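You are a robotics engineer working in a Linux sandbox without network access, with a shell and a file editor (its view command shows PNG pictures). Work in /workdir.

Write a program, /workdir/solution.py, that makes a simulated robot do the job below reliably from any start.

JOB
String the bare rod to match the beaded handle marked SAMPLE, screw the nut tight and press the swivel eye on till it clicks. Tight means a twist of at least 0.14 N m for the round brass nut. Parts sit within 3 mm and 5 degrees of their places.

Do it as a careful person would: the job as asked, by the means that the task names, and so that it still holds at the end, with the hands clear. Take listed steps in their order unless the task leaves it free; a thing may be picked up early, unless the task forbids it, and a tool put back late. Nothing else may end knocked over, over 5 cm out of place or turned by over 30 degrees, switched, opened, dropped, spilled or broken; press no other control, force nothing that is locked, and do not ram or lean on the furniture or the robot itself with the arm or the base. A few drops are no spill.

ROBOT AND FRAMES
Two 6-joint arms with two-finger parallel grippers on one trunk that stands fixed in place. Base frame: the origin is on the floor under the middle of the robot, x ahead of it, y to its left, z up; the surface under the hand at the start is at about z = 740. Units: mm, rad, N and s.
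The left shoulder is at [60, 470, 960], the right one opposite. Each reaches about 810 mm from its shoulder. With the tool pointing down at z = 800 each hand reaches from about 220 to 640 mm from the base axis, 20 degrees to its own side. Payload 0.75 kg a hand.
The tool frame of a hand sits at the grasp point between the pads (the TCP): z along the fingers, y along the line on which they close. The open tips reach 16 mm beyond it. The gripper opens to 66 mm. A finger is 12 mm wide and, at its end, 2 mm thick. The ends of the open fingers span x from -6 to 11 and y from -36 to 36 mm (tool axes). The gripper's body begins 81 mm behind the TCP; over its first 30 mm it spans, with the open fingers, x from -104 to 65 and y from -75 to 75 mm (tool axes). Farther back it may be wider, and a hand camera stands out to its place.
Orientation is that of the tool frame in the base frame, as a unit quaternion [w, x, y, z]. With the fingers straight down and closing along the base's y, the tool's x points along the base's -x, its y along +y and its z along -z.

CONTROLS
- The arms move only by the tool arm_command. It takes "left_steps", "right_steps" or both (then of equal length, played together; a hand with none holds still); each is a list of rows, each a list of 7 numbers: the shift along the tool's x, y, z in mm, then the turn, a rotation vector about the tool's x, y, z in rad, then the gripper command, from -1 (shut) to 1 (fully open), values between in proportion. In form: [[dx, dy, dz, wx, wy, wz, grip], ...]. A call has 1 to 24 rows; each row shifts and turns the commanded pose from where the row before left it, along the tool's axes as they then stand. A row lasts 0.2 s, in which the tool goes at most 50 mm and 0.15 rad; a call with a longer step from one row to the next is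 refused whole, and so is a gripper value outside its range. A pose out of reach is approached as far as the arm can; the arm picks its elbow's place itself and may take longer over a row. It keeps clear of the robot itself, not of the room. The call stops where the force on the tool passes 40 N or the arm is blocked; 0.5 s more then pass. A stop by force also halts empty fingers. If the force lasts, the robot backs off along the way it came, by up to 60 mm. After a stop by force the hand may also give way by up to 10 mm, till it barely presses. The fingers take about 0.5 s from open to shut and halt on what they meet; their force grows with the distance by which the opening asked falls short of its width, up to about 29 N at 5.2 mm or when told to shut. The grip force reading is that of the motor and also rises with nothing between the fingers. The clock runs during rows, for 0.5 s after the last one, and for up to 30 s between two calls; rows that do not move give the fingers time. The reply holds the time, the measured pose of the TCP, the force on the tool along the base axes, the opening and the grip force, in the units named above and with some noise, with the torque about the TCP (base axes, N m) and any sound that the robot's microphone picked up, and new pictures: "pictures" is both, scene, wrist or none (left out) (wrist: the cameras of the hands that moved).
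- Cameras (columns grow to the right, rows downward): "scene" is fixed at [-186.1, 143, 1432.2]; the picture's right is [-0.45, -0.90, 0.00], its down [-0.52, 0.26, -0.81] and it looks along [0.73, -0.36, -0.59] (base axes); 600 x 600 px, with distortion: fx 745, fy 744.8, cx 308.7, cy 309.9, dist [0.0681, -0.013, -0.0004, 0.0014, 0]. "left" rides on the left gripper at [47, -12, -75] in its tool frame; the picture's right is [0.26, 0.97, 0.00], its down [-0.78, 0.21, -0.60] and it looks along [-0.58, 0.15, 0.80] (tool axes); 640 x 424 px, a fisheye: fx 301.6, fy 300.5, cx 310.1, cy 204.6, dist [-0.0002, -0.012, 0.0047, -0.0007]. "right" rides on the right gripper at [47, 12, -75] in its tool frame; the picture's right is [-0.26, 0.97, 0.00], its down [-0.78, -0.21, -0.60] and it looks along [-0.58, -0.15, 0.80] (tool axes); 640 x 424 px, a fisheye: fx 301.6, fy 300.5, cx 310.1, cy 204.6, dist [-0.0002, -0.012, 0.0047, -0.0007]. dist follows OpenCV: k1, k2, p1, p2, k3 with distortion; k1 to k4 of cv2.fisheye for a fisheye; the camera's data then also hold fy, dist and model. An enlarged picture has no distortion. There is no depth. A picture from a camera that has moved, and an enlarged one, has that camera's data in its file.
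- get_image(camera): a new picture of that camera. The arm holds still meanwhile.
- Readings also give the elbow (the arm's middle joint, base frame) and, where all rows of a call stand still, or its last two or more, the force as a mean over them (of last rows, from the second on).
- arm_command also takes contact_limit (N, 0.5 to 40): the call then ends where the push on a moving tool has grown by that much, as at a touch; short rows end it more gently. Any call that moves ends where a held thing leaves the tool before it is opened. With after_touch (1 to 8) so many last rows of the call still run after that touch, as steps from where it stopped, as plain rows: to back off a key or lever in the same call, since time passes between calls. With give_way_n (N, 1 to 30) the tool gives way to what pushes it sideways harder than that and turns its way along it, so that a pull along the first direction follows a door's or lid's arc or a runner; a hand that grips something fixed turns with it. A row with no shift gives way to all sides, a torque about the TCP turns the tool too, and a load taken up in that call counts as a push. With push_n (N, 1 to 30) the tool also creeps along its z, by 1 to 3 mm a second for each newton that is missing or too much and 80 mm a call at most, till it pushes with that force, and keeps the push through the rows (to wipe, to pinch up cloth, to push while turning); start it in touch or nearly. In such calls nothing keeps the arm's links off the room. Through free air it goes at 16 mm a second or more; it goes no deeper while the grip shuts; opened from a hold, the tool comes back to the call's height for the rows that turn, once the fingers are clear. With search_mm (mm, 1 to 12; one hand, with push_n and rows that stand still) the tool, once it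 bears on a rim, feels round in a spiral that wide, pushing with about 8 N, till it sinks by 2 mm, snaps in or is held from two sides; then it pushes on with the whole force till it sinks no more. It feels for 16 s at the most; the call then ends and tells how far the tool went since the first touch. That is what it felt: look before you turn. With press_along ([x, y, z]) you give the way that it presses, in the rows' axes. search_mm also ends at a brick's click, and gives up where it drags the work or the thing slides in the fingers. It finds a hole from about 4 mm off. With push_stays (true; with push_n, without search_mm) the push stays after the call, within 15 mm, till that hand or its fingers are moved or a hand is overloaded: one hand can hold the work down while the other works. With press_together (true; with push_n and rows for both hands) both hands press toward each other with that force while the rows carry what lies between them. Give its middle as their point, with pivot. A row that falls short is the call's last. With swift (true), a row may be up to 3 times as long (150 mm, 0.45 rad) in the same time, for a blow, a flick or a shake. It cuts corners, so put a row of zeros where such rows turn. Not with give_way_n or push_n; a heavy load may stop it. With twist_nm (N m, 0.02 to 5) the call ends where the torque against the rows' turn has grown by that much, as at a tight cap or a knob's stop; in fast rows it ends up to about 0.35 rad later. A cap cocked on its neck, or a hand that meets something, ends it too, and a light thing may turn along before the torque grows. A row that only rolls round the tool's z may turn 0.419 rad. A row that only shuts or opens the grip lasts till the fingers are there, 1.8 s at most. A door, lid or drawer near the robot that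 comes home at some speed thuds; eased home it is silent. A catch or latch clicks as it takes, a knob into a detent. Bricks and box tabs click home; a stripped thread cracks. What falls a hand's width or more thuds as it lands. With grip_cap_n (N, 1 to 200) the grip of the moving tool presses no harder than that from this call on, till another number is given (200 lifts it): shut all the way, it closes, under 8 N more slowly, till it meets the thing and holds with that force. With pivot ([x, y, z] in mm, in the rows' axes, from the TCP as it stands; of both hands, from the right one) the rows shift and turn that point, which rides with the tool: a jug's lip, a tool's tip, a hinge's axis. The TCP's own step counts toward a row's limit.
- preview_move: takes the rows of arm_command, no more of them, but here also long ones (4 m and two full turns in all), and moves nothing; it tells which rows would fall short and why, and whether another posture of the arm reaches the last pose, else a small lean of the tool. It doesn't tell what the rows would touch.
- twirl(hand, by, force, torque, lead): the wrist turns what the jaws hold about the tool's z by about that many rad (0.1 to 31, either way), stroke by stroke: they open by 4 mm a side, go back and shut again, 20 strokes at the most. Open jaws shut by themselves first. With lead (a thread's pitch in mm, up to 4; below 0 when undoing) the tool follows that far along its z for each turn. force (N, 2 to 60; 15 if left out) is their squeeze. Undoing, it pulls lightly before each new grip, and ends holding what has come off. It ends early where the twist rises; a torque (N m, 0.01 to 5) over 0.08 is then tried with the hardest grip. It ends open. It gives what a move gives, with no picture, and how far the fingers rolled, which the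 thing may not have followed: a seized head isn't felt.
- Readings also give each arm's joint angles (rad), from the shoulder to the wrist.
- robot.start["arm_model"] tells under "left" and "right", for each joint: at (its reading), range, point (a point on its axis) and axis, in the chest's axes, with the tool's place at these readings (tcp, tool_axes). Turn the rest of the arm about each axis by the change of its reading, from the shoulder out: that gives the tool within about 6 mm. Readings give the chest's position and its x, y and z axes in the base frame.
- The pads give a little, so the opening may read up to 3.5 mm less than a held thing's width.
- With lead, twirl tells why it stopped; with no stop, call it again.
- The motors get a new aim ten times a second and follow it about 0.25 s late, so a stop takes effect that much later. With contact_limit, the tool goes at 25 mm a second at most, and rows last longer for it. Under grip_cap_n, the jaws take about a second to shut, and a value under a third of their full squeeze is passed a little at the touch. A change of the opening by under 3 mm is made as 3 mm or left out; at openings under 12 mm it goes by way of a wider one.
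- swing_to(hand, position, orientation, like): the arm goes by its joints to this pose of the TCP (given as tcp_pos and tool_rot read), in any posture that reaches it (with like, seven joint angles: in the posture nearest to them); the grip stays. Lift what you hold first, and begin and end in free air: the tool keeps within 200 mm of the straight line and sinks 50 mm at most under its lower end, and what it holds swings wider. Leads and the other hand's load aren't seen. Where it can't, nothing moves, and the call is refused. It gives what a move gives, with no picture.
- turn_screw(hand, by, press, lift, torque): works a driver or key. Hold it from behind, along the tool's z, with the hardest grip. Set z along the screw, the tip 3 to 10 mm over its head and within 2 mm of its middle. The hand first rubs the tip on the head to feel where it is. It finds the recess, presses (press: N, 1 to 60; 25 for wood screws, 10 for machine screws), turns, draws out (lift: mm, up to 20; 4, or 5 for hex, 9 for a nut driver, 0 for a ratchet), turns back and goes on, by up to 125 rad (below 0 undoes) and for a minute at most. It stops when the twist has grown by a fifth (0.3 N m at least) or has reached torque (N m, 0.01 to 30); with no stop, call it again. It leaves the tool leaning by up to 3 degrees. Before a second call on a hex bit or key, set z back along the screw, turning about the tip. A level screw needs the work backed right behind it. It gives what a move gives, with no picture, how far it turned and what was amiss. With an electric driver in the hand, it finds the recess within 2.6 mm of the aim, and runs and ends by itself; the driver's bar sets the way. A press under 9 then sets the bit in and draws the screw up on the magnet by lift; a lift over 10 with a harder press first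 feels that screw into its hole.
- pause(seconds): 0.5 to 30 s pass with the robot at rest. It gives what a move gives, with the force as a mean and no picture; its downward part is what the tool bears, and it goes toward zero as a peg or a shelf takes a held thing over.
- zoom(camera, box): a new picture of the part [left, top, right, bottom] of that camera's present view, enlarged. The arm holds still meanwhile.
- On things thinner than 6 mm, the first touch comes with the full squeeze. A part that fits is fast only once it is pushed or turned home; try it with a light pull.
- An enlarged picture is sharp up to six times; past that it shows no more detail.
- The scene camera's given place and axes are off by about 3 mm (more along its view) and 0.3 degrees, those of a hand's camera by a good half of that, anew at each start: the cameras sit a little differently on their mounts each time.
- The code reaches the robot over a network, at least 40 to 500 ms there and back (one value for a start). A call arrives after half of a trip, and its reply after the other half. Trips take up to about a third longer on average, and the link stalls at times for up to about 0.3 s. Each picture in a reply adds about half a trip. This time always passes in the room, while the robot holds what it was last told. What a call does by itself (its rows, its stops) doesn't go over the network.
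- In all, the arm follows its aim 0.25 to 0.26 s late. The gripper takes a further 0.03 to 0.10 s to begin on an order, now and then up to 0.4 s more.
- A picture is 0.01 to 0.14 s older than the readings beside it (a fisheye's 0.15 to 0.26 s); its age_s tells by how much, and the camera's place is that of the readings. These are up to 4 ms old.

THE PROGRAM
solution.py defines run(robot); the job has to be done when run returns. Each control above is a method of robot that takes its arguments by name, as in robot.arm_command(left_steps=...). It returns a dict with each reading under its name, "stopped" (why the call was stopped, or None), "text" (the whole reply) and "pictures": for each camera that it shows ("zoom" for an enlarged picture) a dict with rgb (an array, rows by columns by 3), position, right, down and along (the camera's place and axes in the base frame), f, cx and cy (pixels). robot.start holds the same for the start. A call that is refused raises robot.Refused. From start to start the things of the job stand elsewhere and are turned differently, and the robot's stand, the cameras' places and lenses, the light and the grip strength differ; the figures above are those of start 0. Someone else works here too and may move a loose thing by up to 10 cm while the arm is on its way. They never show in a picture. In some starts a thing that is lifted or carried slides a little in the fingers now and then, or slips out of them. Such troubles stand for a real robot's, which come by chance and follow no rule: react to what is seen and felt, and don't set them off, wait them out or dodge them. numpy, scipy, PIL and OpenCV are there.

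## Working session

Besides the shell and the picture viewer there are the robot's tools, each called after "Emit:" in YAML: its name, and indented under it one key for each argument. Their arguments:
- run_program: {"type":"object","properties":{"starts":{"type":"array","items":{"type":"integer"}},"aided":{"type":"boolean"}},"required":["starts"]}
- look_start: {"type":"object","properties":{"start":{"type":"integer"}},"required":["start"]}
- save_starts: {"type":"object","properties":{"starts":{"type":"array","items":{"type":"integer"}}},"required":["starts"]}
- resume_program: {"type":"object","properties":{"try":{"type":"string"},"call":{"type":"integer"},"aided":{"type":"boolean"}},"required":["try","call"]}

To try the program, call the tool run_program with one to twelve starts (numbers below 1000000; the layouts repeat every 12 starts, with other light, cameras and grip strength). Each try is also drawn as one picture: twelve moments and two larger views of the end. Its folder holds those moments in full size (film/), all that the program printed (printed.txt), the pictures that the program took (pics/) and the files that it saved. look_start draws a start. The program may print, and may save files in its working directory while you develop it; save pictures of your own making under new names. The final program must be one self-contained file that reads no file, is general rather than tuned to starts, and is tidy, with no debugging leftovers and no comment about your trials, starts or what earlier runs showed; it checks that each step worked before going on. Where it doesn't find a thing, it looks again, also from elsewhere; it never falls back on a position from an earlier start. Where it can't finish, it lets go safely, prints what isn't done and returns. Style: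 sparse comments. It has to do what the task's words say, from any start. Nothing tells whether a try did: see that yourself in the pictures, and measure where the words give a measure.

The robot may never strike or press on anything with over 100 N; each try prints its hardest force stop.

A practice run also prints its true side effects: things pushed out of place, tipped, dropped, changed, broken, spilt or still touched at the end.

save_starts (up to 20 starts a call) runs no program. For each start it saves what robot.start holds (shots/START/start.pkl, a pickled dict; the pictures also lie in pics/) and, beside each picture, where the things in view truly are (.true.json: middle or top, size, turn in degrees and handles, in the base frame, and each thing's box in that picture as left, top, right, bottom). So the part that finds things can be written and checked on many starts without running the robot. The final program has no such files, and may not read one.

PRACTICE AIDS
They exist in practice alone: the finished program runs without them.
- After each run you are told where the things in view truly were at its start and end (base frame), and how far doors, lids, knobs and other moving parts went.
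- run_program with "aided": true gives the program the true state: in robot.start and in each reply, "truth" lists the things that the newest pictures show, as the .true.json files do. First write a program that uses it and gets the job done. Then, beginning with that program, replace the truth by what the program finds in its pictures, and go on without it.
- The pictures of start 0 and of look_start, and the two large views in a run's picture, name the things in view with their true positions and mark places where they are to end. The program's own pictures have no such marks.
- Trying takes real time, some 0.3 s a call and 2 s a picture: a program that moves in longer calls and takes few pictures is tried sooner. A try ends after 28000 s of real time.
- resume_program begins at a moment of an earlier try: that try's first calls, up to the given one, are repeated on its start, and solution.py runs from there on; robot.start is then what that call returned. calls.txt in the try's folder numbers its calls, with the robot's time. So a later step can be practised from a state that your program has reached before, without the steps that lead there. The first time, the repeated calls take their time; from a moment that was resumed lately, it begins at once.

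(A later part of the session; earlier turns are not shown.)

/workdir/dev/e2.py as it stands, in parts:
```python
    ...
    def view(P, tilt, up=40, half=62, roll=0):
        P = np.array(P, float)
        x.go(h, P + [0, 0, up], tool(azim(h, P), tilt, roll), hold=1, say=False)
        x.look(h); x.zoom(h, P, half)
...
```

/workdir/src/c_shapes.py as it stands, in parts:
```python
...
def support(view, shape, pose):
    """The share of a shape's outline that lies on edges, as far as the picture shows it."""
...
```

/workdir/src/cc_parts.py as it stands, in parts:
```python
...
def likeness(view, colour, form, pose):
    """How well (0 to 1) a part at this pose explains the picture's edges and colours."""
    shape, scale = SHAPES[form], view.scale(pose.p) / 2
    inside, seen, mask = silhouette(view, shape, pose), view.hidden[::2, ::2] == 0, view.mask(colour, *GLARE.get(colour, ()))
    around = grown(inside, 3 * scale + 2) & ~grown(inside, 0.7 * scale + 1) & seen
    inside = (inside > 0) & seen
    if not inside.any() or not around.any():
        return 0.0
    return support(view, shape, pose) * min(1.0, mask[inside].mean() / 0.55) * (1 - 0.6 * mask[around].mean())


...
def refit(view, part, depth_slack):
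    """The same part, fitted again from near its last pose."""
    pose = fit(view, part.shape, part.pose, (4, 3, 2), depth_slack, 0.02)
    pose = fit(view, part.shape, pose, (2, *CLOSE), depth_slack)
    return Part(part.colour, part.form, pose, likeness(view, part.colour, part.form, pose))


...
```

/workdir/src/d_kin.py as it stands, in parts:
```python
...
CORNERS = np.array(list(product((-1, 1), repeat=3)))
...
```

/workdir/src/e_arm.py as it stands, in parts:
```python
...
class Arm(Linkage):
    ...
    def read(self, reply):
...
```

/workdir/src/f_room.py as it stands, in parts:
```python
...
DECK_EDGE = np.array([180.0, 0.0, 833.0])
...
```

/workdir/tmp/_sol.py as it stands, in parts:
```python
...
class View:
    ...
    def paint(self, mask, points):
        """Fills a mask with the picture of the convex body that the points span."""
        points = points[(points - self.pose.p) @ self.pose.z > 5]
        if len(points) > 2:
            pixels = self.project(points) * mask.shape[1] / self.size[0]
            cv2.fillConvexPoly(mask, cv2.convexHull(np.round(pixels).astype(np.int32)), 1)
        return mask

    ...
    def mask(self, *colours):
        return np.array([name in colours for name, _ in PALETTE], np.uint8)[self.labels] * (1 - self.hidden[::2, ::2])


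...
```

```bash
cd /workdir && cat src/e_arm.py src/f_room.py
```

```text
# ---------------------------------------------------------------- arms

class Setback(Exception):
    """A step failed in a way that is worth another attempt."""


class Mark:
    """A fixed point that a hand camera has seen, with what was known of it beforehand."""

    def __init__(self, point, doubt):
        self.prior, self.doubt = np.array(point, float), np.ones(3) * doubt
        self.p = self.prior.copy()


def between(a, b, share):
    return Pose(a.p + share * (b.p - a.p), a.R @ turn(share * turn_of(a.R.T @ b.R)))


def zoom(robot, camera, view, point, radius):
    """An enlarged picture of the ball about a point."""
    rim = view.project(point + circle(radius, 0, 12)[0] @ swing(UP, point - view.pose.p).T)
    half = float(np.clip(np.ptp(rim, axis=0).max() / 2, 45, view.size.min() / 2 - 1))
    middle = np.clip((rim.min(0) + rim.max(0)) / 2, half, view.size - half)
    box = [int(v) for v in (*(middle - half), *(middle + half))]
    return View(robot.zoom(camera=camera, box=box)["pictures"]["zoom"])


class Arm(Linkage):
    """An arm with its true geometry as learnt from its camera; `motors` is the geometry of readings and commands."""

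    def __init__(self, robot, name):
        build = robot.start["arm_model"][name], np.array(robot.start["chest position"])
        super().__init__(*build)
        self.motors = Linkage(*build)
        self.robot, self.name = robot, name
        self.offset = np.zeros(6)
        self.sightings, self.plumbs, self.heard = [], [], []
        # Friction: how far (rad) the aim has to lead each joint when it moves backward and forward.
        self.drag = np.array([[-1, -30, -10, -3, -6, -3], [3, -2, -2, 3, 3, 3]]) * 1e-3
        self.forward = np.zeros(6, int)
        self.read(robot.start)
        self.aim, self.aim_known = self.reading, False
        self.jaws = 66.0
        self.load = None
        self.lens = robot.start["pictures"][name]
        self.told_mount = self.mount = self.told.inverse() @ View(self.lens).pose
        self.mount_score = 0.0
        self.find_camera(View(self.lens, self.mount))

    def read(self, reply):
        w, x, y, z = reply[self.name + "_tool_rot"]
        self.told = Pose(reply[self.name + "_tcp_pos"], Rotation.from_quat([x, y, z, w]).as_matrix())
        q = np.array(reply[self.name + "_joint angles"])[self.index] * self.sign + self.zero
        pose, weight = self.motors.pose(q), np.repeat([0.01, 1.0], 3)
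        J = self.motors.jacobian(q, pose.p) * weight[:, None]
        miss = np.concatenate([self.told.p - pose.p, turn_of(self.told.R @ pose.R.T)]) * weight
        self.reading = q + np.linalg.solve(J.T @ J + np.eye(6), J.T @ miss)
        self.force, self.moment = np.array(reply[self.name + "_wrist_force"]), np.array(reply[self.name + "_moment"])
        self.opening = reply[self.name + "_opening"]
        self.heard += [line for line in reply.get("text", "").splitlines() if line.startswith("heard")]
        return reply

    @property
    def q(self):
        return self.reading + self.offset

    @property
    def tool(self):
        return self.pose(self.q)

    def boxes(self, q, opening):
        """Middles, axes and half sizes of the boxes around the arm."""
        table = body_boxes(opening, np.sign(self.mount.p[Y]))
        origins, axes = self.links(q)
        link, low, high = table[:, 0].astype(int), table[:, 1::2], table[:, 2::2]
        axes = np.stack(axes, -3)[..., link, :, :]
        return np.stack(origins, -2)[..., link, :] + (axes @ ((low + high) / 2)[..., None])[..., 0], axes, (high - low) / 2

    def gaps(self, postures, opening, balls):
        """For each posture and box, the distance to the nearest ball (x, y, z, radius) and the height of its lowest corner."""
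        middles, axes, halves = self.boxes(np.array(postures), opening)
        lowest = middles[..., Z] - (abs(axes[..., Z, :]) * halves).sum(-1)
        gaps = np.full(lowest.shape, 60.0)
        for k in range(len(postures)):
            near = balls[balls[:, Z] + balls[:, 3] > lowest[k].min() - 40]
            if len(near):
                outside = np.maximum(abs((near[:, :3] - middles[k][:, None]) @ axes[k]) - halves[:, None], 0)
                gaps[k] = (np.sqrt((outside ** 2).sum(-1)) - near[:, 3]).min(1)
        return gaps, lowest

    # -- moving

    def lead(self, q):
        return self.drag[self.forward, range(6)] * self.load_share(q)

    def load_share(self, q):
        return np.array([1, max(self.distance(self.pose(q).p), 250) / 500, 1, 1, 1, 1])

    def send(self, aims, **options):
        """Leads the motors' aim through these postures, a row or more for each."""
        poses, ends = [self.motors.pose(self.aim)], [self.aim]
        for aim in aims:
            step = poses[-1].inverse() @ self.motors.pose(aim)
            count = int(max(norm(step.p) / 45, norm(turn_of(step.R)) / 0.135)) + 1
            ends += list(np.linspace(ends[-1], aim, count + 1)[1:])
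            poses += [self.motors.pose(q) for q in ends[-count:]]
        steps = [a.inverse() @ b for a, b in zip(poses, poses[1:])]
        rows = [[float(v) for v in (*s.p, *turn_of(s.R), self.jaws / 33 - 1)] for s in steps]
        for first in range(0, len(rows), 24):
            reply = self.read(self.robot.arm_command(**{self.name + "_steps": rows[first:first + 24]}, **options))
            self.aim = ends[min(first + 24, len(rows))]
            if reply["stopped"] or "out of reach" in reply["text"]:
                self.aim, self.aim_known = self.reading, False
                raise Setback(f"the {self.name} arm was stopped: {reply['stopped'] or 'out of reach'}")

    def take_aim(self):
        """Rows are relative, so after a stop the aim is set anew, where the arm stands."""
        if not self.aim_known:
            self.aim = self.reading + self.drag.mean(0) * self.load_share(self.q)
            pose, like = self.motors.pose(self.aim), np.zeros(7)
            like[self.index] = (self.aim - self.zero) * self.sign
            x, y, z, w = Rotation.from_matrix(pose.R).as_quat().tolist()
            self.read(self.robot.swing_to(hand=self.name, position=pose.p.tolist(), orientation=[w, x, y, z], like=like.tolist()))
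            self.aim_known = True

    def follow(self, postures, rest=1, learn=0.5, **options):
        aims, last = [], self.q
        for q in postures:
            moves = abs(q - last) > 0.002
            self.forward, last = np.where(moves, q > last, self.forward), np.where(moves, q, last)
            aims.append(q - self.offset + self.lead(q))
        self.send(aims + aims[-1:] * rest, **options)
        self.drag[self.forward, range(6)] += learn * np.clip(postures[-1] - self.q, -0.012, 0.012) / self.load_share(self.q)

    def line(self, pose, pace=10.0, **options):
        """Moves the tool straight, by `pace` mm a row."""
        start = self.tool
        count = int(max(norm(pose.p - start.p), 150 * norm(turn_of(start.R.T @ pose.R))) / pace) + 1
        postures = [self.joints(between(start, pose, (i + 1) / count)) for i in range(count)]
        if min(map(self.ease, postures)) < -0.04:
            raise Setback(f"the {self.name} arm can't go there")
        self.follow(postures, **options)

    def settle(self, pose, point=(4, 0, 12), across=0.6, along=1.0, pace=5.0, tries=5):
        """Moves until a point of the tool is where this pose puts it, within tolerances in plan and in height."""
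        for _ in range(tries):
            self.line(pose, pace)
            miss = self.tool(point) - pose(point)
            dbg('   settle', miss)
            if norm(miss[:2]) < across and abs(miss[Z]) < along:
                break
        return miss

    def set_jaws(self, opening):
        if opening != self.jaws:
            self.jaws = opening
            self.send([self.aim])

    # -- seeing

    @property
    def camera(self):
        return View(self.lens, self.tool @ self.mount)

    def look(self, point, radius):
        camera = self.camera
        view = zoom(self.robot, self.name, camera, point, radius)
        view.pose = camera.pose @ Pose(np.zeros(3), (self.told @ self.told_mount).R.T @ view.pose.R)
        for side in (1, -1):
            view.paint(view.hidden, self.tool((FINGER + [0, self.opening / 2, 0]) * [1, side, 1]))
        return view

    def find_camera(self, view):
        """Learns where the camera sits from the fingertips in a view whose pose is given in the tool's frame."""
        edges = finger_edges(self.opening)
        seen = fit(view, edges, Pose(np.zeros(3)), (6, 5, 4, 3, 2, 1.5, 1, 0.7, 0.5), turn_slack=0.002)
        score = support(view, edges, seen)
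        dbg('camera', self.name, view.pose.p - seen.p - self.told_mount.p, score)
        if score > max(self.mount_score - 0.1, 0.5):
            self.mount, self.mount_score = Pose(view.pose.p - seen.p, self.mount.R), score

    def sight(self, mark, point, depth_doubt):
        """Notes that the camera now sees a mark at this point."""
        local = self.tool.inverse()(point)
        along = unit(local - self.mount.p)
        across = 0.4 + norm(local - self.mount.p) / 300
        weight = (np.eye(3) - np.outer(along, along)) / across + np.outer(along, along) / np.hypot(across, depth_doubt)
        self.sightings = self.sightings[-70:] + [(mark, self.reading, local, weight)]

    def plumb(self, direction, doubt):
        """Notes that something upright now seems to stand in this direction."""
        self.plumbs = self.plumbs[-50:] + [(self.reading, self.tool.R.T @ direction, doubt)]

    def calibrate(self):
        """Fits the joints' offsets and the shoulder's place to all notes; returns how that moves what was just seen."""
        before = self.tool
        marks = list(dict.fromkeys(sighting[0] for sighting in self.sightings))
        firm = np.concatenate([[0.02, 0.015, 0.015, 0.05, 0.05, 0.05, 6, 6, 6]] + [m.doubt for m in marks]) ** -2.0
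        for _ in range(6):
            gone = np.concatenate([self.offset, self.shoulder - self.motors.shoulder] + [m.p - m.prior for m in marks])
            held = firm / np.maximum(1, gone ** 2 * firm / 9)
            H, g = np.diag(held), held * gone
            terms = []
            for mark, reading, local, weight in self.sightings:
                tool, first = self.pose(reading + self.offset), 9 + 3 * marks.index(mark)
                J = np.hstack([self.jacobian(reading + self.offset, tool(local))[:3], np.eye(3), -np.eye(3)])
                terms.append(([*range(9), *range(first, first + 3)], weight @ tool.R.T @ J, weight @ tool.R.T @ (tool(local) - mark.p)))
            for reading, local, doubt in self.plumbs:
                seen = self.pose(reading + self.offset).R @ local
                J = np.cross(self.jacobian(reading + self.offset, self.shoulder)[3:].T, seen).T
                terms.append((list(range(6)), J[:2] / doubt, seen[:2] / doubt))
            for index, J, miss in terms:
                trust = 1 / (1 + miss @ miss / 9) ** 0.75
                H[np.ix_(index, index)] += trust * J.T @ J
                g[index] += trust * J.T @ miss
            step = -np.linalg.solve(H, g)
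            self.offset, self.shoulder = self.offset + step[:6], self.shoulder + step[6:9]
            for mark, shift in zip(marks, step[9:].reshape(-1, 3)):
                mark.p = mark.p + shift
            if abs(step[:6]).max() < 1e-3:
                break
        return self.tool @ before.inverse()


# ---------------------------------------------------------------- the room and the ways through it

def balls(points, radius):
    points = np.reshape(points, (-1, 3))
    return np.column_stack([points, np.full(len(points), radius)])


DECK_EDGE = np.array([180.0, 0.0, 833.0])
DECK = np.vstack([balls([DECK_EDGE + (-0.8 * r, y, -0.8 * r - down) for y in np.arange(-600, 601, 1.2 * r)], r) for r, down in ((10, 0), (30, 25))])


def stand_balls(foot):
    slabs = [(PLATE, PLATE[Z]), (BLOCK, BLOCK[Z]), (BLOCK, 30)]
    return balls([foot + (x, y, z - 3) for (a, b, _), z in slabs for x in np.linspace(2.5 - a, a - 2.5, int(a / 2.5))
                  for y in np.linspace(2.5 - b, b - 2.5, int(b / 2.5)) if min(a - abs(x), b - abs(y)) < (20 if z == PLATE[Z] else 3)], 3.3)


def post_balls(place, top, radius, bottom=BENCH + 40):
    return balls([(*place[:2], z) for z in np.arange(top - radius / 2, bottom, -radius * 0.7)], radius)


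class Grasp:
    """A way to take a part: the tool's axes, its place relative to the part's middle, and the opening to come with."""

    def __init__(self, R, offset, opening, cost):
        self.R, self.offset, self.opening, self.cost = R, offset, opening, cost

    def over(self, part, height=0.0):
        return Pose(part.pose.p + self.offset + height * UP, self.R)


def grips(part):
    """Tool axes and offsets that put the pads flat on a part's round wall, clear of what it rests on."""
    axis = UP if part.flat else part.axis
    on_end = axis[Z] > 0.5
    normal = axis if on_end else UP
    depth = min(7.0, (-part.shape.foot if on_end else part.shape.radius - 1.5) - 1.4)
    level = heading(0) if part.flat else unit(np.cross(axis, UP))
    for around in np.arange(24) * np.pi / 12:
        y = turn(axis * around) @ level
        if abs(y[Z]) < 0.55:
            for lean in np.arange(-9, 10) / 10:
                z = turn(y * lean) @ unit(y * y[Z] - UP)
                R = np.column_stack([np.cross(y, z), y, z])
                slant = -R[:, X] @ normal
                anchor = 4 + 3 * np.clip(slant / 0.4, -1, 1)
                spare = (4.75 - abs(anchor - 4)) * abs(slant)
                yield R, -(depth - spare) * unit(normal - y * (y @ normal)) - R @ [anchor, 0, 16]


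def shortfall(value, wanted):
    return float(max(0.0, 1 - value / wanted) ** 2)


def plan_grasp(arm, part, solid, maybe, bias, slack=0.0, near=None):
    """The best way to take a part among solid balls, shunning the `maybe` balls; bias(R) adds a cost of its own."""
    ways = []
    for R, offset in grips(part):
        postures = [arm.joints(Pose(part.pose.p + offset + height * UP, R)) for height in (0, 20, 45, 80)]
        ease = min(map(arm.ease, postures))
        if ease > 0 and min(q[2] for q in postures) > 0.2:
            q = postures[0]
            cost = bias(R) + 1.5 * angle(R[:, Z], -UP) ** 2 + 2 * shortfall(ease, 0.45) + 0.06 * q[5] ** 2 + 0.05 * q[3] ** 2
            ways.append((cost + (0 if near is None else 0.3 * abs(q - near)[[3, 5]].sum()), R, offset, postures))
    best, width = None, 2 * part.shape.radius
    hoop = balls(part.pose(part.shape.skin[part.shape.skin[:, Z] > 8]), 0) if part.form == "eye" else np.zeros((0, 4))
    for cost, R, offset, postures in sorted(ways, key=lambda way: way[0]):
        if best and cost > best.cost:
            break
        tool = arm.pose(postures[0])
        cost += 3 * shortfall(arm.gaps(postures[:1], width + 2, hoop)[0].min(), 1.5)
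        cost += 2 * shortfall(sight_gap(tool(arm.mount.p) + 45 * UP, part.pose.p, solid), 12)
        for spare in (16, 9):
            gaps, lowest = arm.gaps(postures, width + spare, solid)
            fingers, body = gaps[:, :FINGER_BOXES].min() + slack, gaps[:, FINGER_BOXES:].min()
            if fingers < 0.3 or body < 5 or lowest[:, FINGER_BOXES:].min() < BENCH + 16:
                continue
            total = (cost + 0.04 * (16 - spare) + 3 * shortfall(fingers, 7) + 5 * shortfall(body, 32)
                     + 2 * shortfall(arm.gaps(postures[:1], width + spare, maybe)[0].min(), 5))
            if not best or total < best.cost:
                best = Grasp(R, offset, width + spare, total)
            if total - cost < 0.25:
                break
    return best


def sight_gap(eye, point, solid):
    """How near the line of sight passes to any ball, leaving out its last stretch."""
    along, length = unit(point - eye), norm(point - eye)
    ahead = np.clip((solid[:, :3] - eye) @ along, 0, length - 25)
    return float((np.linalg.norm(solid[:, :3] - eye - ahead[:, None] * along, axis=1) - solid[:, 3]).min(initial=60))


def plan_view(arm, point, direction, distance, solid):
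    """A pose from which the hand camera sees a point, about along this direction and from this far; or None."""
    gaze = unit([-0.26, -0.07 * np.sign(arm.mount.p[Y]), 1])
    ways = []
    for yaw, lean, roll, far in product(np.arange(-4, 5) * 0.35, np.arange(-3, 6) * 0.17, (-0.7, 0, 0.7), (0.8, 1, 1.3, 1.7)):
        R = leaning(arm.azimuth(point) + yaw, lean, roll)
        cost = 6 * angle(R @ gaze, direction) ** 2 + abs(far - 1) + 0.1 * roll ** 2 + 0.1 * yaw ** 2
        ways.append((cost, Pose(point - R @ (far * distance * gaze + arm.mount.p), R)))
    best = (np.inf, None)
    for cost, pose in sorted(ways, key=lambda way: way[0]):
        if cost > best[0]:
            break
        q = arm.joints(pose)
        if arm.ease(q) > 0.15 and headroom(arm, q[None], solid)[0] > 30:
            others = solid[np.linalg.norm(solid[:, :2] - point[:2], axis=1) > 10]
            cost += 2 * shortfall(sight_gap(pose(arm.mount.p), point, others), 25)
            best = min(best, (cost, pose), key=lambda way: way[0])
    return best[1]


def subdivide(arm, corners, pace):
    postures = [corners[0]]
    for a, b in zip(corners, corners[1:]):
        origins, axes = arm.links(np.linspace(a, b, 5))
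        length = max(np.linalg.norm(np.diff(path, axis=0), axis=1).sum() for path in (*origins[:2], 250 * axes[0][..., X], 250 * axes[0][..., Y]))
        postures += list(np.linspace(a, b, int(length / pace) + 2)[1:])
    return np.array(postures)


def headroom(arm, postures, solid):
    """For each posture, how far the arm and its load are from everything."""
    gaps, lowest = arm.gaps(postures, max(arm.jaws, arm.opening), solid)
    room = np.minimum(gaps, lowest - BENCH - 8).min(1)
    if arm.load:
        origins, axes = arm.links(postures)
        middle = origins[0] + axes[0] @ arm.load.pose.p
        nearest = (np.linalg.norm(middle[:, None] - solid[:, :3], axis=-1) - solid[:, 3]).min(1)
        room = np.minimum(room, np.minimum(nearest, middle[:, Z] - BENCH - 8) - arm.load.shape.extent)
    return room


def plan_way(arm, goal, solid):
    """Postures at the corners of a way from where the arm is to a goal posture."""
    start = arm.q
    ends = headroom(arm, np.array([start, goal]), solid)

    def cost(vias):
        if min(map(arm.ease, vias), default=0) < min(0.0, arm.ease(start), arm.ease(goal)):
            return np.inf, 0.0
        postures = subdivide(arm, [start, *vias, goal], 20)
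        steps = np.arange(len(postures))
        wanted = np.minimum(35, np.minimum(ends[0] + 2 * steps, ends[1] + 2 * steps[::-1]))
        room = headroom(arm, postures, solid)
        return len(postures) + (np.maximum(wanted - room, 0) ** 2).sum() / 8, (room - np.minimum(wanted - 4, wanted * 0.55)).min()

    def detours(q):
        raised = q + np.array([0, -1, 0, 0, 1, 0]) * max(0.1, (BENCH + 330 - arm.pose(q).p[Z]) / 480)
        tucked = [arm.joints(Pose([*(arm.shoulder + 290 * heading(q[0]))[:2], z], leaning(q[0], 0, q[5] / 2)))
                  for z in (max(arm.pose(q).p[Z], BENCH + 110), BENCH + 330)]
        above = arm.joints(Pose([*arm.pose(q).p[:2], BENCH + 330], arm.pose(q).R))
        return [via for via in (q, np.clip(raised, *arm.limits), np.r_[q[0], raised[1], q[2:]], above, *tucked) if via is not None]

    best, vias = cost([]), []
    if best[0] > len(subdivide(arm, [start, goal], 20)) + 2:
        pairs = [(len(subdivide(arm, [start, *pair, goal], 20)), pair) for pair in product(detours(start), detours(goal))]
        for length, pair in sorted(pairs, key=lambda entry: entry[0]):
            if length < best[0] and (tried := cost(pair))[0] < best[0]:
                best, vias = tried, pair
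        vias = np.array(vias) if len(vias) else np.linspace(start, goal, 4)[1:3]
        chance = np.random.default_rng(0)
        for attempt in range(200):
            if attempt > 12 and best[1] > 0:
                break
            other = vias + chance.normal(0, 0.15, vias.shape) * chance.integers(0, 2, vias.shape)
            if (tried := cost(other))[0] < best[0]:
                best, vias = tried, other
    if best[1] < 0:
        raise Setback(f"no clear way for the {arm.name} arm")
    return [start, *vias, goal]


def travel(arm, pose, solid):
    """Takes the tool to a pose round whatever is in the way, the slower the nearer it comes to things."""
    goal = arm.joints(pose)
    if arm.ease(goal) < -0.04:
        raise Setback(f"the {arm.name} arm can't go there")
    arm.take_aim()
    if abs(goal - arm.q).max() < 0.025:
        return
    postures = subdivide(arm, plan_way(arm, goal, solid), 8)
    pace = np.interp(np.arange(len(postures)), np.arange(0, len(postures), 3), np.clip(headroom(arm, postures[::3], solid) - 8, 9, 32))
    clock = np.cumsum(8 / np.minimum(pace, 10 + 4 * np.arange(len(postures))[::-1]))
    ticks = np.linspace(clock[0], clock[-1], int(clock[-1] - clock[0]) + 2)[1:]
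    arm.follow(list(np.column_stack([np.interp(ticks, clock, joint) for joint in postures.T])))
```

```bash
cd /workdir && cat src/g_job.py src/h_work.py; cat dev/rec.py; cat mk.sh
```

```text
# ---------------------------------------------------------------- the bench as far as it is known

class Stuck(Exception):
    """The job can't be finished."""


class Bench:
    """Knows where things are, and looks for them."""

    def __init__(self, robot):
        self.robot = robot
        self.arms = [Arm(robot, "right"), Arm(robot, "left")]
        self.main, self.helper = self.arms
        self.parts, self.stands = [], []
        self.rod = self.sample = self.tip = self.last_seen = None
        self.stack = BENCH + COLLAR
        self.cells = np.array([(x, y, BENCH) for x in range(200, 800, 8) for y in range(-760, 761, 8)], float)
        self.seen, self.bare = np.zeros((2, len(self.cells)), bool)

    def other(self, arm):
        return self.helper if arm is self.main else self.main

    def solid(self, arm, but=None, rod=True):
        """Balls around all that the arm has to keep clear of."""
        (tool, wrist, _, elbow), _ = self.other(arm).links(self.other(arm).q)
        found = [DECK, balls(np.linspace(elbow, wrist, 6), 55), balls(np.linspace(wrist, tool, 4)[:3], 105)]
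        for part in self.parts:
            if part is not but and part.score > SURE:
                found.append(balls(part.skin[::3], 1.5))
            elif part is not but and part.colour == "brass":
                found.append(balls([*part.pose.p[:2], BENCH + 24], 20))
        if self.tip is not None:
            found += [stand_balls(self.rod), stand_balls(self.sample), post_balls(self.sample, self.tip[Z] + 32, 15),
                      post_balls(self.rod, self.stack, 15)] + [post_balls(self.tip, self.tip[Z], 5, self.stack)] * rod
        return np.vstack(found)

    def go(self, arm, pose, but=None):
        travel(arm, pose, self.solid(arm, but))

    def park(self, arm):
        azimuth = np.copysign(0.45, arm.shoulder[Y])
        pose = Pose(arm.shoulder + 265 * heading(azimuth) + 125 * UP, leaning(azimuth, 0))
        if norm(arm.tool.p - pose.p) > 40:
            self.go(arm, pose)

    def face(self, arm, point, direction, distance, radius):
        """Takes a hand's camera to where it sees a point; returns the view, or None if it can't."""
        solid = self.solid(arm)
        if self.tip is None:
            distance = max(distance, 1.25 * (BENCH + 400 - point[Z]))
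        pose = plan_view(arm, point, direction, distance, solid)
        if pose is not None:
            self.park(self.other(arm))
            arm.jaws = arm.jaws if arm.load else 66.0
            self.go(arm, pose)
            return arm.look(point, radius)

    def note(self, view, depth_slack):
        """Takes in what a view shows of the bench; returns the parts in it."""
        if self.tip is None:
            self.stands += stands_in(view)
        else:
            for foot, top in ((self.sample, self.tip[Z] + 32), (self.rod, self.stack + 3)):
                view.paint(view.hidden, foot + (CORNERS + UP) * BLOCK * [1.05, 1.05, 0.5])
                view.paint(view.hidden, foot + np.vstack([circle(18, z, 12)[0] for z in (BLOCK[Z], top - BENCH)]))
        pixels = view.project(self.cells + 4 * UP)
        shown = view.shows(pixels, 12) & ((self.cells - view.pose.p) @ view.pose.z > 0)
        self.seen |= shown
        self.bare[shown] = sample(view.mask("bench"), pixels / 2)[shown]
        found, known = parts_in(view, depth_slack), list(self.parts)
        for part in found:
            same = [old for old in known if norm(old.pose.p - part.pose.p) < (32 if old.colour == part.colour else 15)]
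            old = min(same, key=lambda old: norm(old.pose.p - part.pose.p), default=None)
            if not old:
                self.parts.append(part)
            elif part.score > min(old.score, 0.6):
                known.remove(old)
                old.colour, old.form, old.pose, old.score = part.colour, part.form, part.pose, part.score
            if part.score > SURE:
                self.parts = [p for p in self.parts if p.score > SURE or norm(p.pose.p - part.skin.mean(0)) > 26]
        dbg('  note', REC.n, *[f"{p} {p.pose.p.round()} {p.score:.2f};" for p in found if p.score > .3])
        return found

    def scan(self):
        """Goes over the bench with the scene camera."""
        for arm in self.arms:
            self.park(arm)
        camera = View(self.robot.start["pictures"]["scene"])
        for x, y in product((310, 490, 670), range(-630, 631, 180)):
            point = np.array([x, y, BENCH])
            if camera.shows(camera.project(point), -25 * camera.scale(point)) and (self.tip is None or abs(y - self.tip[Y]) < 520):
                view = zoom(self.robot, "scene", camera, point, 145)
                for y in range(-600, 600, 200):
                    view.paint(view.hidden, DECK_EDGE + (CORNERS - [1, -1, 1]) * [40, 100, 40] + [0, y, 0])
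                for arm in self.arms:
                    for middle, axes, half in zip(*arm.boxes(arm.q, arm.opening)):
                        view.paint(view.hidden, middle + CORNERS * (half + 12) @ axes.T)
                self.note(view, 3)

    def look_down(self, point, distance=380.0):
        for arm in sorted(self.arms, key=lambda arm: arm.distance(point) - 120 * (arm is self.main)):
            view = self.face(arm, np.array([*point[:2], BENCH]), -UP, distance, 0.4 * distance)
            if view:
                return self.note(view, 8)

    def search(self, found):
        """Looks, first where it is likeliest and then everywhere, until found() holds."""
        def looks():
            if self.last_seen is not None:
                yield self.look_down(self.last_seen)
                self.seen[:] = False
                yield self.scan()
            middle = self.cells.mean(0) if self.rod is None else self.rod
            near = np.exp(-np.linalg.norm(self.cells - (middle if self.last_seen is None else self.last_seen), axis=1) / 150)
            left = abs(self.cells[:, Y] - middle[Y]) < 520
            while left.sum() > 100:
                worth = near * left * np.where(self.seen, 0.05, 1.0)
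                spots = self.cells[left][::7]
                spot = max(spots, key=lambda spot: worth @ (np.linalg.norm(self.cells - spot, axis=1) < 100))
                left &= np.linalg.norm(self.cells - spot, axis=1) > 110
                yield self.look_down(spot)

        return found() or any(found() for _ in looks())

    def two_stands(self):
        best = sorted((stand for stand in self.stands if stand[0] > 0.3), key=lambda stand: -stand[0])
        pair = best[:1] + [stand for stand in best if norm(stand[1] - best[0][1]) > 80][:1]
        return len(pair) == 2 and sorted(pair, key=lambda stand: stand[2])

    def read_handle(self, foot, side=0.0):
        """The colours on a handle, seen from the front or from one side, or None if they are not clear."""
        toward = heading(self.main.azimuth(foot) + side) - 0.8 * UP
        view = self.face(self.main, foot + 130 * UP, toward, 380, 140)
        if view:
            seen, score = locate(view, STAND, Pose(foot), 40, 12)
            seen = fit(view, STAND, seen, (3, 2, 2, *CLOSE), 10, 0.08)
            view.pose = Pose(foot) @ seen.inverse() @ view.pose
            colours, share = read_beads(view, foot)
            dbg('  handle', REC.n, score, seen.p - foot, turn_of(seen.R), share, colours)
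            return colours if share > 0.6 and colours else None

    def find_tip(self, view, spread):
        arm = self.main
        seen, score = locate(view, ROD_END, Pose(self.tip), spread, 3 + spread)
        dbg('  tip', REC.n, score, seen.p, seen.p - self.tip, seen.z)
        if score < 0.45:
            raise Setback("the rod's tip is not seen")
        arm.sight(self.tip_mark, seen.p, norm(seen.p - view.pose.p) / 60)
        moved = arm.calibrate()
        eye, ray = moved(view.pose.p), moved.R @ unit(seen.p - view.pose.p)
        self.tip = eye + ray * ((self.tip_mark.p - eye) @ ray)
        dbg('   calib', arm.offset * 100, arm.shoulder - arm.motors.shoulder, self.tip_mark.p, self.tip)

    def sight_stand(self, arm, mark, side):
        """Calibrates an arm on a stand, which is square to the bench."""
        view = self.face(arm, mark.p + 30 * UP, 0.55 * heading(arm.azimuth(mark.p) + side) - UP, 400, 125)
        if view:
            seen, _ = locate(view, STAND, Pose(mark.p), 55 if len(arm.sightings) < 2 else 25, 12)
            seen = fit(view, STAND, seen, (4, 3, 2, 2, *CLOSE), 12, 0.08)
            score = support(view, STAND, seen)
            dbg('  stand', REC.n, score, seen.p - mark.p, turn_of(seen.R))
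            if score > 0.45:
                arm.sight(mark, seen.p, 5.0)
                arm.plumb(seen.z, 0.015)
                arm.calibrate()
                dbg('   calib', arm.offset * 100, arm.shoulder - arm.motors.shoulder, mark.p)

    def refine_camera(self, arm):
        view = arm.look(arm.tool.p, 45)
        view.hidden[:], view.pose = 0, arm.tool.inverse() @ view.pose
        arm.find_camera(view)

    def survey(self):
        """Finds the stands and the loose parts; returns the colours on the sample."""
        for arm in self.arms:
            arm.take_aim()
            arm.line(arm.tool.shifted(max(0, BENCH + 330 - arm.tool.p[Z]) * UP - 60 * heading(arm.q[0])), 20, rest=0)
        self.scan()
        for arm in self.arms:
            self.refine_camera(arm)
        dbg('stands', self.stands)
        if not self.search(self.two_stands):
            raise Stuck("the rod and the sample were not found")
        self.rod, self.sample = (foot for _, foot, _ in self.two_stands())
        self.main, self.helper = sorted(self.arms, key=lambda arm: arm.distance(self.rod))
        self.tip = self.rod + 240 * UP
        eye = View(self.robot.start["pictures"]["scene"]).pose.p
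        posts = np.vstack([post_balls(self.sample, self.tip[Z] + 30, 17), post_balls(self.rod, self.stack, 17, BENCH + 10)])
        self.parts = [part for part in self.parts if sight_gap(eye, part.pose.p, posts) > 0]
        self.seen &= np.array([sight_gap(eye, cell, posts) > 12 for cell in self.cells])
        marks = [Mark(foot, [4, 4, 1]) for foot in (self.rod, self.sample)]
        for mark, side in ((marks[0], 0.0), (marks[1], 0.0)):
            self.sight_stand(self.main, mark, side)
        self.rod, self.sample = (mark.p for mark in marks)
        colours = next(filter(None, (self.read_handle(self.sample, side) for side in (0, 0.6, -0.6))), None)
        if not colours:
            raise Stuck("the sample could not be read")
        self.tip = self.rod + (COLLAR + 43 + sum(round(SHAPES[FORMS[colour][0]].height) for colour in colours)) * UP
        self.tip_mark = Mark(self.tip, [2, 2, 6])
        for side in (0.9, -0.9):
            view = self.face(self.main, self.tip, 0.7 * heading(self.main.azimuth(self.tip) + side) - UP, 170, 45)
            self.find_tip(view, 15)
        return colours


# ---------------------------------------------------------------- the work

class Job(Bench):

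    # -- picking up and putting down

    def choose(self, colour, form, up):
        def cost(part):
            return (self.main.distance(part.pose.p) / 500 + len(part.failed) - 4 * min(part.score, 0.7)
                    - 3 * up * part.pose.z[Z] * (form == "cup"))
        return min((p for p in self.parts if (p.colour, p.form) == (colour, form) and p.score > SURE), key=cost, default=None)

    def inspect(self, arm, part, radius, wide=False):
        """Looks at a part with a hand camera and updates its pose; returns balls on the raised ground about it."""
        view, name, was = arm.look(part.skin.mean(0), radius), str(part), part.pose.p
        seen = refit(view, part, 10)
        if wide or seen.score < 0.6:
            part.score = 0.0
            for other in self.note(view, 12):
                if str(other) == name and norm(other.pose.p - was) < 32 and other.score > seen.score:
                    seen = other
        dbg('  inspect', REC.n, part, seen.score, seen.pose.p, seen.pose.p - was, np.degrees(angle(seen.pose.z, UP)))
        if seen.score < max(SURE, part.score):
            self.parts = [p for p in self.parts if p.score > 0]
            self.last_seen = was
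            raise Setback(f"the {name} is not where it was")
        raised = raised_ground(view, seen)
        if not part.mark or part.mark[0] is not arm or norm(seen.pose.p - was) > 10:
            part.mark = arm, Mark(seen.pose.p, 20)
            if seen.flat and raised is not None:
                part.mark[1].prior[Z], part.mark[1].doubt[Z] = BENCH - seen.shape.foot, 0.7
        if seen.score > 0.65:
            arm.sight(part.mark[1], seen.pose.p, norm(seen.pose.p - view.pose.p) / 150)
            if seen.flat:
                arm.plumb(seen.axis, 0.02)
        moved = arm.calibrate()
        part.colour, part.form, part.pose, part.score = seen.colour, seen.form, moved @ seen.pose, seen.score
        self.parts += [part] * (part not in self.parts)
        dbg('   calib', arm.offset * 100, arm.shoulder - arm.motors.shoulder, part.pose.p, 'raised', None if raised is None else len(raised))
        return balls([] if raised is None else moved(raised), 1.5)

    def grasp_for(self, arm, part, up, ground=balls([], 0), slack=6.0, near=None):
        down = -up * part.pose.z if up else -part.axis
        weight = {"nut": 20.0, "eye": 0.25}.get(part.form, 1.0)

        def bias(R):
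            again = sum(hand is arm and abs(R[:, Y] @ tried[:, Y]) > 0.9 for hand, tried in part.failed)
            return weight * min(angle(R[:, Z], down) ** 2, 1.5 * angle(R[:, Z], down)) + 0.7 * again

        grasp = plan_grasp(arm, part, self.solid(arm, part), ground, bias, slack, near)
        dbg('  grasp', arm.name, *([grasp.cost, grasp.opening, arm.joints(grasp.over(part)), 'lean', angle(grasp.R[:, Z], -UP)] if grasp else []))
        return grasp

    def take(self, arm, part, up, grasp):
        """Picks a part up, looking anew as the hand comes nearer."""
        try:
            arm.jaws = 56.0
            for height, radius in ((80, 70), (45, 45)):
                self.go(arm, grasp.over(part, height), part)
                ground = self.inspect(arm, part, radius, wide=height > 50)
                if part.form == "cup" and up * part.pose.z[Z] < -0.5 and self.choose(part.colour, part.form, up) is not part:
                    raise Setback("that is the other cup")
                better = self.grasp_for(arm, part, up, ground, 1.0, arm.q)
                if not better:
                    raise Setback(f"there is no room to take the {part}")
                grasp = better
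            self.go(arm, grasp.over(part, 45), part)
            arm.jaws = grasp.opening
            arm.line(grasp.over(part, part.skin[:, Z].max() - part.pose.p[Z] + 14), 7)
            was = part.pose
            self.inspect(arm, part, 30)
            if norm(was.p - part.pose.p) > 7 or abs(was.z @ part.pose.z) < 0.97:
                raise Setback(f"the {part} has moved")
            arm.settle(grasp.over(part, 9), across=1.5, along=3, tries=2)
            arm.line(grasp.over(part, 3.5), 4, rest=0)
            arm.settle(grasp.over(part), across=1.5, along=1.0, pace=3, tries=4)
        except Setback:
            part.failed.append((arm, grasp.R))
            raise
        hold = arm.tool.inverse() @ part.pose
        arm.set_jaws(0.0)
        dbg('  closed', REC.n, arm.opening, hold.p)
        self.parts.remove(part)
        arm.load = Part(part.colour, part.form, Pose(hold.p * [1, 0, 1], hold.R), part.score)
        arm.load.up = up or np.copysign(1, part.pose.z[Z])
        arm.line(grasp.over(part, 45), 9)
        self.check_load(arm)

    def check_load(self, arm, view=None):
        """Finds how the load sits between the fingers; returns how far it has moved there."""
        load, tool = arm.load, arm.tool
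        if arm.opening < 4:
            raise Setback(f"the {load} is not in the hand")
        view = view or arm.look(tool(load.skin.mean(0)), load.shape.extent + 8)
        seen = refit(view, Part(load.colour, load.form, tool @ load.pose, 0), 4)
        if seen.score < 0.7:
            for tilt, x, z in ((0, 4, 0), (0, -4, 0), (0, 0, 5), (0.4, 0, 0), (-0.4, 0, 0), (0.8, 0, 0), (-0.8, 0, 0)):
                pose = tool @ load.pose.turned(about(Y, tilt)).shifted([x, 0, z])
                seen = max(seen, refit(view, Part(load.colour, load.form, pose, 0), 4), key=lambda part: part.score)
        hold = tool.inverse() @ seen.pose
        dbg('  load', REC.n, seen.score, arm.opening, hold.p, hold.p - load.pose.p, np.degrees(angle(hold.z, load.pose.z)), hold.z)
        moved = norm(hold.p - load.pose.p) + 15 * angle(hold.z, load.pose.z)
        load.score = seen.score
        if seen.score > 0.35:
            load.pose = hold
        return moved

    def free_spots(self, arm):
        """Bare places on the bench that this arm and the main one reach well, the best first."""
        solid = self.solid(arm)
        taken = np.vstack([self.cells[~self.bare], solid[solid[:, Z] < BENCH + 30, :3]])
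        room = cKDTree(taken[:, :2]).query(self.cells[:, :2])[0]
        cost = 6 * np.maximum(0, 1 - room / 65) ** 2 + np.maximum(0, 300 - self.cells[:, X]) ** 2 / 5000
        for hand, easy in ((arm, 590), (self.main, 550)):
            away = np.linalg.norm((self.cells - hand.shoulder)[:, :2], axis=1)
            cost += (np.maximum(0, away - easy) ** 2 + np.maximum(0, 400 - away) ** 2) / 8000
        for foot in (self.rod, self.sample):
            cost += np.maximum(0, 140 - np.linalg.norm(self.cells - foot, axis=1)) ** 2 / 2500
        cost[room < 26] = np.inf
        while np.isfinite(cost.min()):
            spot = self.cells[cost.argmin()]
            cost[np.linalg.norm(self.cells - spot, axis=1) < 50] = np.inf
            yield spot

    def plan_put(self, arm, spot):
        """The tool's pose that lays the load on a spot, as nearly the right way up as can be; or None."""
        load, solid, best = arm.load, self.solid(arm), (np.inf, None)
        if load.form == "eye":
            lies = [(0, about(X, 1.8)), (0, about(X, -1.8))]
        else:
            lies = [(abs(tilt), about(Y, tilt) @ load.mouth.R.T @ load.pose.R) for tilt in (0, 0.25, -0.25, 1.5, -1.5, 1.7, -1.7, np.pi)]
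        for (cost, R), yaw in product(lies, np.arange(24) * np.pi / 12):
            pose = Pose(spot - (load.shape.skin @ R[Z]).min() * UP, about(Z, yaw) @ R) @ load.pose.inverse()
            postures = [arm.joints(pose.shifted(height * UP)) for height in (0, 50)]
            cost = 4 * cost + 2 * shortfall(min(map(arm.ease, postures)), 0.45)
            if min(map(arm.ease, postures)) > 0.02 and cost < best[0]:
                gaps, lowest = arm.gaps(postures, arm.opening + 14, solid)
                cost += 5 * shortfall(gaps.min(), 25) + 0.1 * norm((postures[1] - arm.q)[[3, 5]])
                if gaps.min() > 6 and lowest[:, FINGER_BOXES:].min() > BENCH + 12 and cost < best[0]:
                    best = cost, pose.shifted(max(0, BENCH + 0.5 - lowest.min()) * UP)
        return best[1]

    def put_down(self, arm):
        pose = next(filter(None, (self.plan_put(arm, spot) for spot in islice(self.free_spots(arm), 6))), None)
        if not pose:
            raise Stuck(f"there is no place to put the {arm.load} down")
        dbg('  put', pose.p, arm.joints(pose))
        self.go(arm, pose.shifted(50 * UP))
        arm.line(pose.shifted(7 * UP), 8, rest=0)
        arm.line(pose.shifted(-1.5 * UP), 2.5, learn=0)
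        load, arm.load = arm.load, None
        self.parts.append(Part(load.colour, load.form, arm.tool @ load.pose, 0.9))
        arm.set_jaws(arm.opening + 16)
        arm.line(pose.shifted(50 * UP), 10, rest=0)

    def fetch(self, colour, form, up, plan):
        """Gets a part into the main hand in a hold for which plan() finds a way, and returns that."""
        for _ in range(5):
            if not (self.main.load or self.helper.load):
                if not self.search(lambda: self.choose(colour, form, up)):
                    raise Stuck(f"no {Part(colour, form, None, 0)} was found")
                part = self.choose(colour, form, up)
                dbg('== fetch', part, part.pose.p, part.score, 'call', REC.n, 't', REC.t)
                self.park(self.helper)
                arm, grasp = self.main, self.grasp_for(self.main, part, up)
                if not grasp or grasp.cost > 3:
                    self.park(self.main)
                    other = self.grasp_for(self.helper, part, up)
                    if other and (not grasp or other.cost + 3 < grasp.cost):
                        arm, grasp = self.helper, other
                if not grasp:
                    self.parts.remove(part)
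                    self.last_seen = part.pose.p
                    raise Setback(f"the {part} can't be reached")
                if not arm.sightings:
                    self.sight_stand(arm, Mark(self.rod, 1.5), 0.0)
                self.take(arm, part, up, grasp)
            if self.main.load and self.main.load.score > 0.35 and (way := plan()) is not None:
                return way
            self.put_down(self.main if self.main.load else self.helper)
        raise Setback("no good hold was found")

    # -- at the rod

    def over_rod(self, yaw, height):
        """The tool's pose that has the load's mouth at a height over the rod's tip."""
        return Pose(self.tip + height * UP, about(Z, yaw)) @ self.main.load.mouth.inverse()

    def peek(self, yaw, height):
        """Like over_rod, but so far aside that the camera sees the tip past the load."""
        arm, pose = self.main, self.over_rod(yaw, height)
        for aside in range(0, 30, 2):
            tool = pose.shifted(aside * heading(yaw))
            if sight_gap(self.tip, tool(arm.mount.p), balls(tool(arm.load.skin), 0)) > 5.5:
                break
        return tool

    def plan_mount(self, depth):
        """The best yaw of the hand about the rod for taking the load this far down it; or None."""
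        arm, solid, best = self.main, self.solid(self.main), (np.inf, None)
        for yaw in arm.azimuth(self.tip) + np.arange(-12, 12) * np.pi / 12:
            poses = [self.peek(yaw, 26), self.peek(yaw, 12), self.over_rod(yaw, 26), self.over_rod(yaw, -depth)]
            postures = [arm.joints(pose) for pose in poses]
            ease = min(map(arm.ease, postures))
            if ease > 0.03:
                gap = arm.gaps(postures, arm.opening, solid)[0][:, FINGER_BOXES + 2:].min()
                cost = 2 * shortfall(ease, 0.6) + 5 * shortfall(gap, 40) + 0.05 * postures[0][5] ** 2 + 0.05 * postures[0][3] ** 2
                if gap > 8:
                    best = min(best, (cost, yaw))
        return best[1]

    def line_up(self, yaw):
        """Brings the load's mouth just over the rod's tip."""
        arm = self.main
        self.tip_mark = Mark(self.tip_mark.p, [3, 3, 1.5])
        self.go(arm, self.peek(yaw, 26))
        for height, spread in ((None, 6), (12, 0)):
            if height:
                arm.line(self.peek(yaw, height), 6)
            view = arm.look((self.tip + arm.tool(arm.load.pose.p)) / 2, arm.load.shape.extent + 18)
            self.check_load(arm, view)
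            for body in arm.load.shape.bodies:
                view.paint(view.hidden, (arm.tool @ arm.load.pose)(body * 1.04))
            self.find_tip(view, spread)
        arm.line(self.over_rod(yaw, 8), 5, rest=0)
        arm.settle(self.over_rod(yaw, 3), arm.load.mouth.p, across=0.8, along=2, pace=3)

    def string(self, colour, form, up):
        arm, shape = self.main, SHAPES[form]
        depth = min(shape.height + 22, self.tip[Z] - self.stack - 4)
        yaw = self.fetch(colour, form, up, lambda: self.plan_mount(depth))
        self.line_up(yaw)
        mouth = arm.load.mouth.p
        for height in (-2, -7, -14, -depth):
            pose = self.over_rod(yaw, height)
            arm.line(pose, 2.5 if height > -10 else 5, learn=0.2)
            dbg('  down', height, arm.tool(mouth) - pose(mouth), arm.force)
        view = arm.look(arm.tool(arm.load.pose.p) + 10 * UP, 35)
        seen, score = locate(view, ROD_END, Pose(self.tip), 0, 3)
        dbg('  tip through', score, seen.p - self.tip)
        arm.set_jaws(2 * shape.radius + 14)
        out = self.over_rod(yaw, 26)
        arm.load = None
        self.stack += round(shape.height)
        arm.line(out, 10)
        arm.look(np.array([*self.tip[:2], self.stack]), 40)

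    def recover(self):
        """Takes stock after a setback and lifts the hands clear."""
        for arm in self.arms:
            if arm.load and arm.opening < 4:
                arm.load, self.last_seen = None, arm.tool.p
            if arm.tool.p[Z] < BENCH + 60:
                arm.line(arm.tool.shifted(45 * UP), 8, learn=0)

    def attempt(self, step, *details):
        for _ in range(8):
            try:
                return step(*details)
            except Setback as trouble:
                reason = trouble
                dbg('SETBACK', REC.n, trouble)
                self.recover()
        raise Stuck(reason)


def run(robot):
    job = Job(robot)
    colours = job.survey()
    for details in [("brass", "cup", 1), *((colour, FORMS[colour][0], 0) for colour in colours), ("brass", "cup", -1)]:
        job.attempt(job.string, *details)
        save(job)
    job.park(job.main)
    save(job)


import pickle as _pickle, time as _time, traceback as _tb
np.set_printoptions(precision=2, suppress=True, linewidth=200)
_LOG = open('trace.txt', 'w')
def dbg(*a):
    print(*[round(float(v), 2) if isinstance(v, (float, np.floating)) else v for v in a], file=_LOG, flush=True)
class Rec:
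    def __init__(s, robot):
        s._r = robot; s.start = robot.start; s.Refused = robot.Refused; s.n = 0; s.truth = robot.start.get('truth')
        s.log = [(0, 'start', {}, s._strip(robot.start))]; s.t = 0
    def _strip(s, r):
        d = {k: v for k, v in r.items() if k != 'pictures'}
        d['pictures'] = {c: {k: v for k, v in p.items() if k != 'rgb'} for c, p in (r.get('pictures') or {}).items()}
        return d
    def __getattr__(s, name):
        def call(**kw):
            s.n += 1
            try: r = getattr(s._r, name)(**kw)
            except s.Refused as e:
                dbg('  #', s.n, name, 'REFUSED', e); raise
            s.log.append((s.n, name, kw, s._strip(r))); s.t = r.get('t', s.t)
            if r.get('truth'): s.truth = r['truth']
            extra = [l for l in r['text'].split('\n') if not l.startswith(('left_', 'right_', 't:', 'chest', 'stops so far')) and 'times; it has' not in l and l != 'taken' and 'joints allow' not in l]
            if extra: dbg('  #', s.n, name, *extra)
            return r
        return call
def save(job):
    r = job.robot; keep = [(a.robot, a.lens) for a in job.arms]; job.robot = None
    for a in job.arms: a.robot = None; a.lens = dict(a.lens, rgb=np.zeros((1, 1, 3), 'uint8'))
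    class P(_pickle.Pickler):
        def persistent_id(s, o): return o.__name__ if isinstance(o, type) and globals().get(o.__name__) is o and o.__module__ == Pose.__module__ else None
    with open(f'job{REC.n}.pkl', 'wb') as f: P(f).dump(job)
    job.robot = r
    for a, k in zip(job.arms, keep): a.robot, a.lens = k
def restore(path, robot):
    class U(_pickle.Unpickler):
        def persistent_load(s, n): return globals()[n]
    job = U(open(path, 'rb')).load(); job.robot = robot
    for a in job.arms: a.robot = robot; a.lens['rgb'] = np.zeros((424, 640, 3), 'uint8')
    return job
_run = run
def run(robot):
    global REC
    REC = Rec(robot); t = _time.time()
    try: _run(REC)
    except Exception:
        dbg(_tb.format_exc()); raise
    finally:
        dbg('real', _time.time() - t, 'cpu', _time.process_time()); _pickle.dump(REC.log, open('log.pkl', 'wb'))
#!/bin/sh
# usage: mk.sh [dev files]; builds the development solution.py
cd /workdir && cat src/*.py "$@" dev/rec.py > solution.py && python3 -m py_compile solution.py
```

```bash
cd /workdir && python3 - <<'E'
import re
p='src/h_work.py'; s=open(p).read()
s=s.replace("""        seen = refit(view, part, 10)
        if wide or seen.score < 0.6:
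            part.score = 0.0
            for other""","""        seen, part.score = refit(view, part, 10), 0.0
        if wide or seen.score < 0.6:
            for other""")
open(p,'w').write(s)
p='src/g_job.py'; s=open(p).read()
s=s.replace("""                for y in range(-600, 600, 200):
                    view.paint(view.hidden, DECK_EDGE + (CORNERS - [1, -1, 1]) * [40, 100, 40] + [0, y, 0])""","""                for side in range(-600, 600, 200):
                    view.paint(view.hidden, DECK_EDGE + (CORNERS - [1, -1, 1]) * [40, 100, 40] + [0, side, 0])""")
open(p,'w').write(s)
p='src/cc_parts.py'; s=open(p).read()
s=s.replace("""    return support(view, shape, pose) * min(1.0, mask[inside].mean() / 0.55) * (1 - 0.6 * mask[around].mean())""",
"""    filled = min(1.0, mask[inside].mean() / 0.55, view.mask(colour)[inside].mean() / 0.2)
    return support(view, shape, pose) * filled * (1 - 0.6 * mask[around].mean())""")
open(p,'w').write(s)
E
./mk.sh
```

```text
(no output)
```

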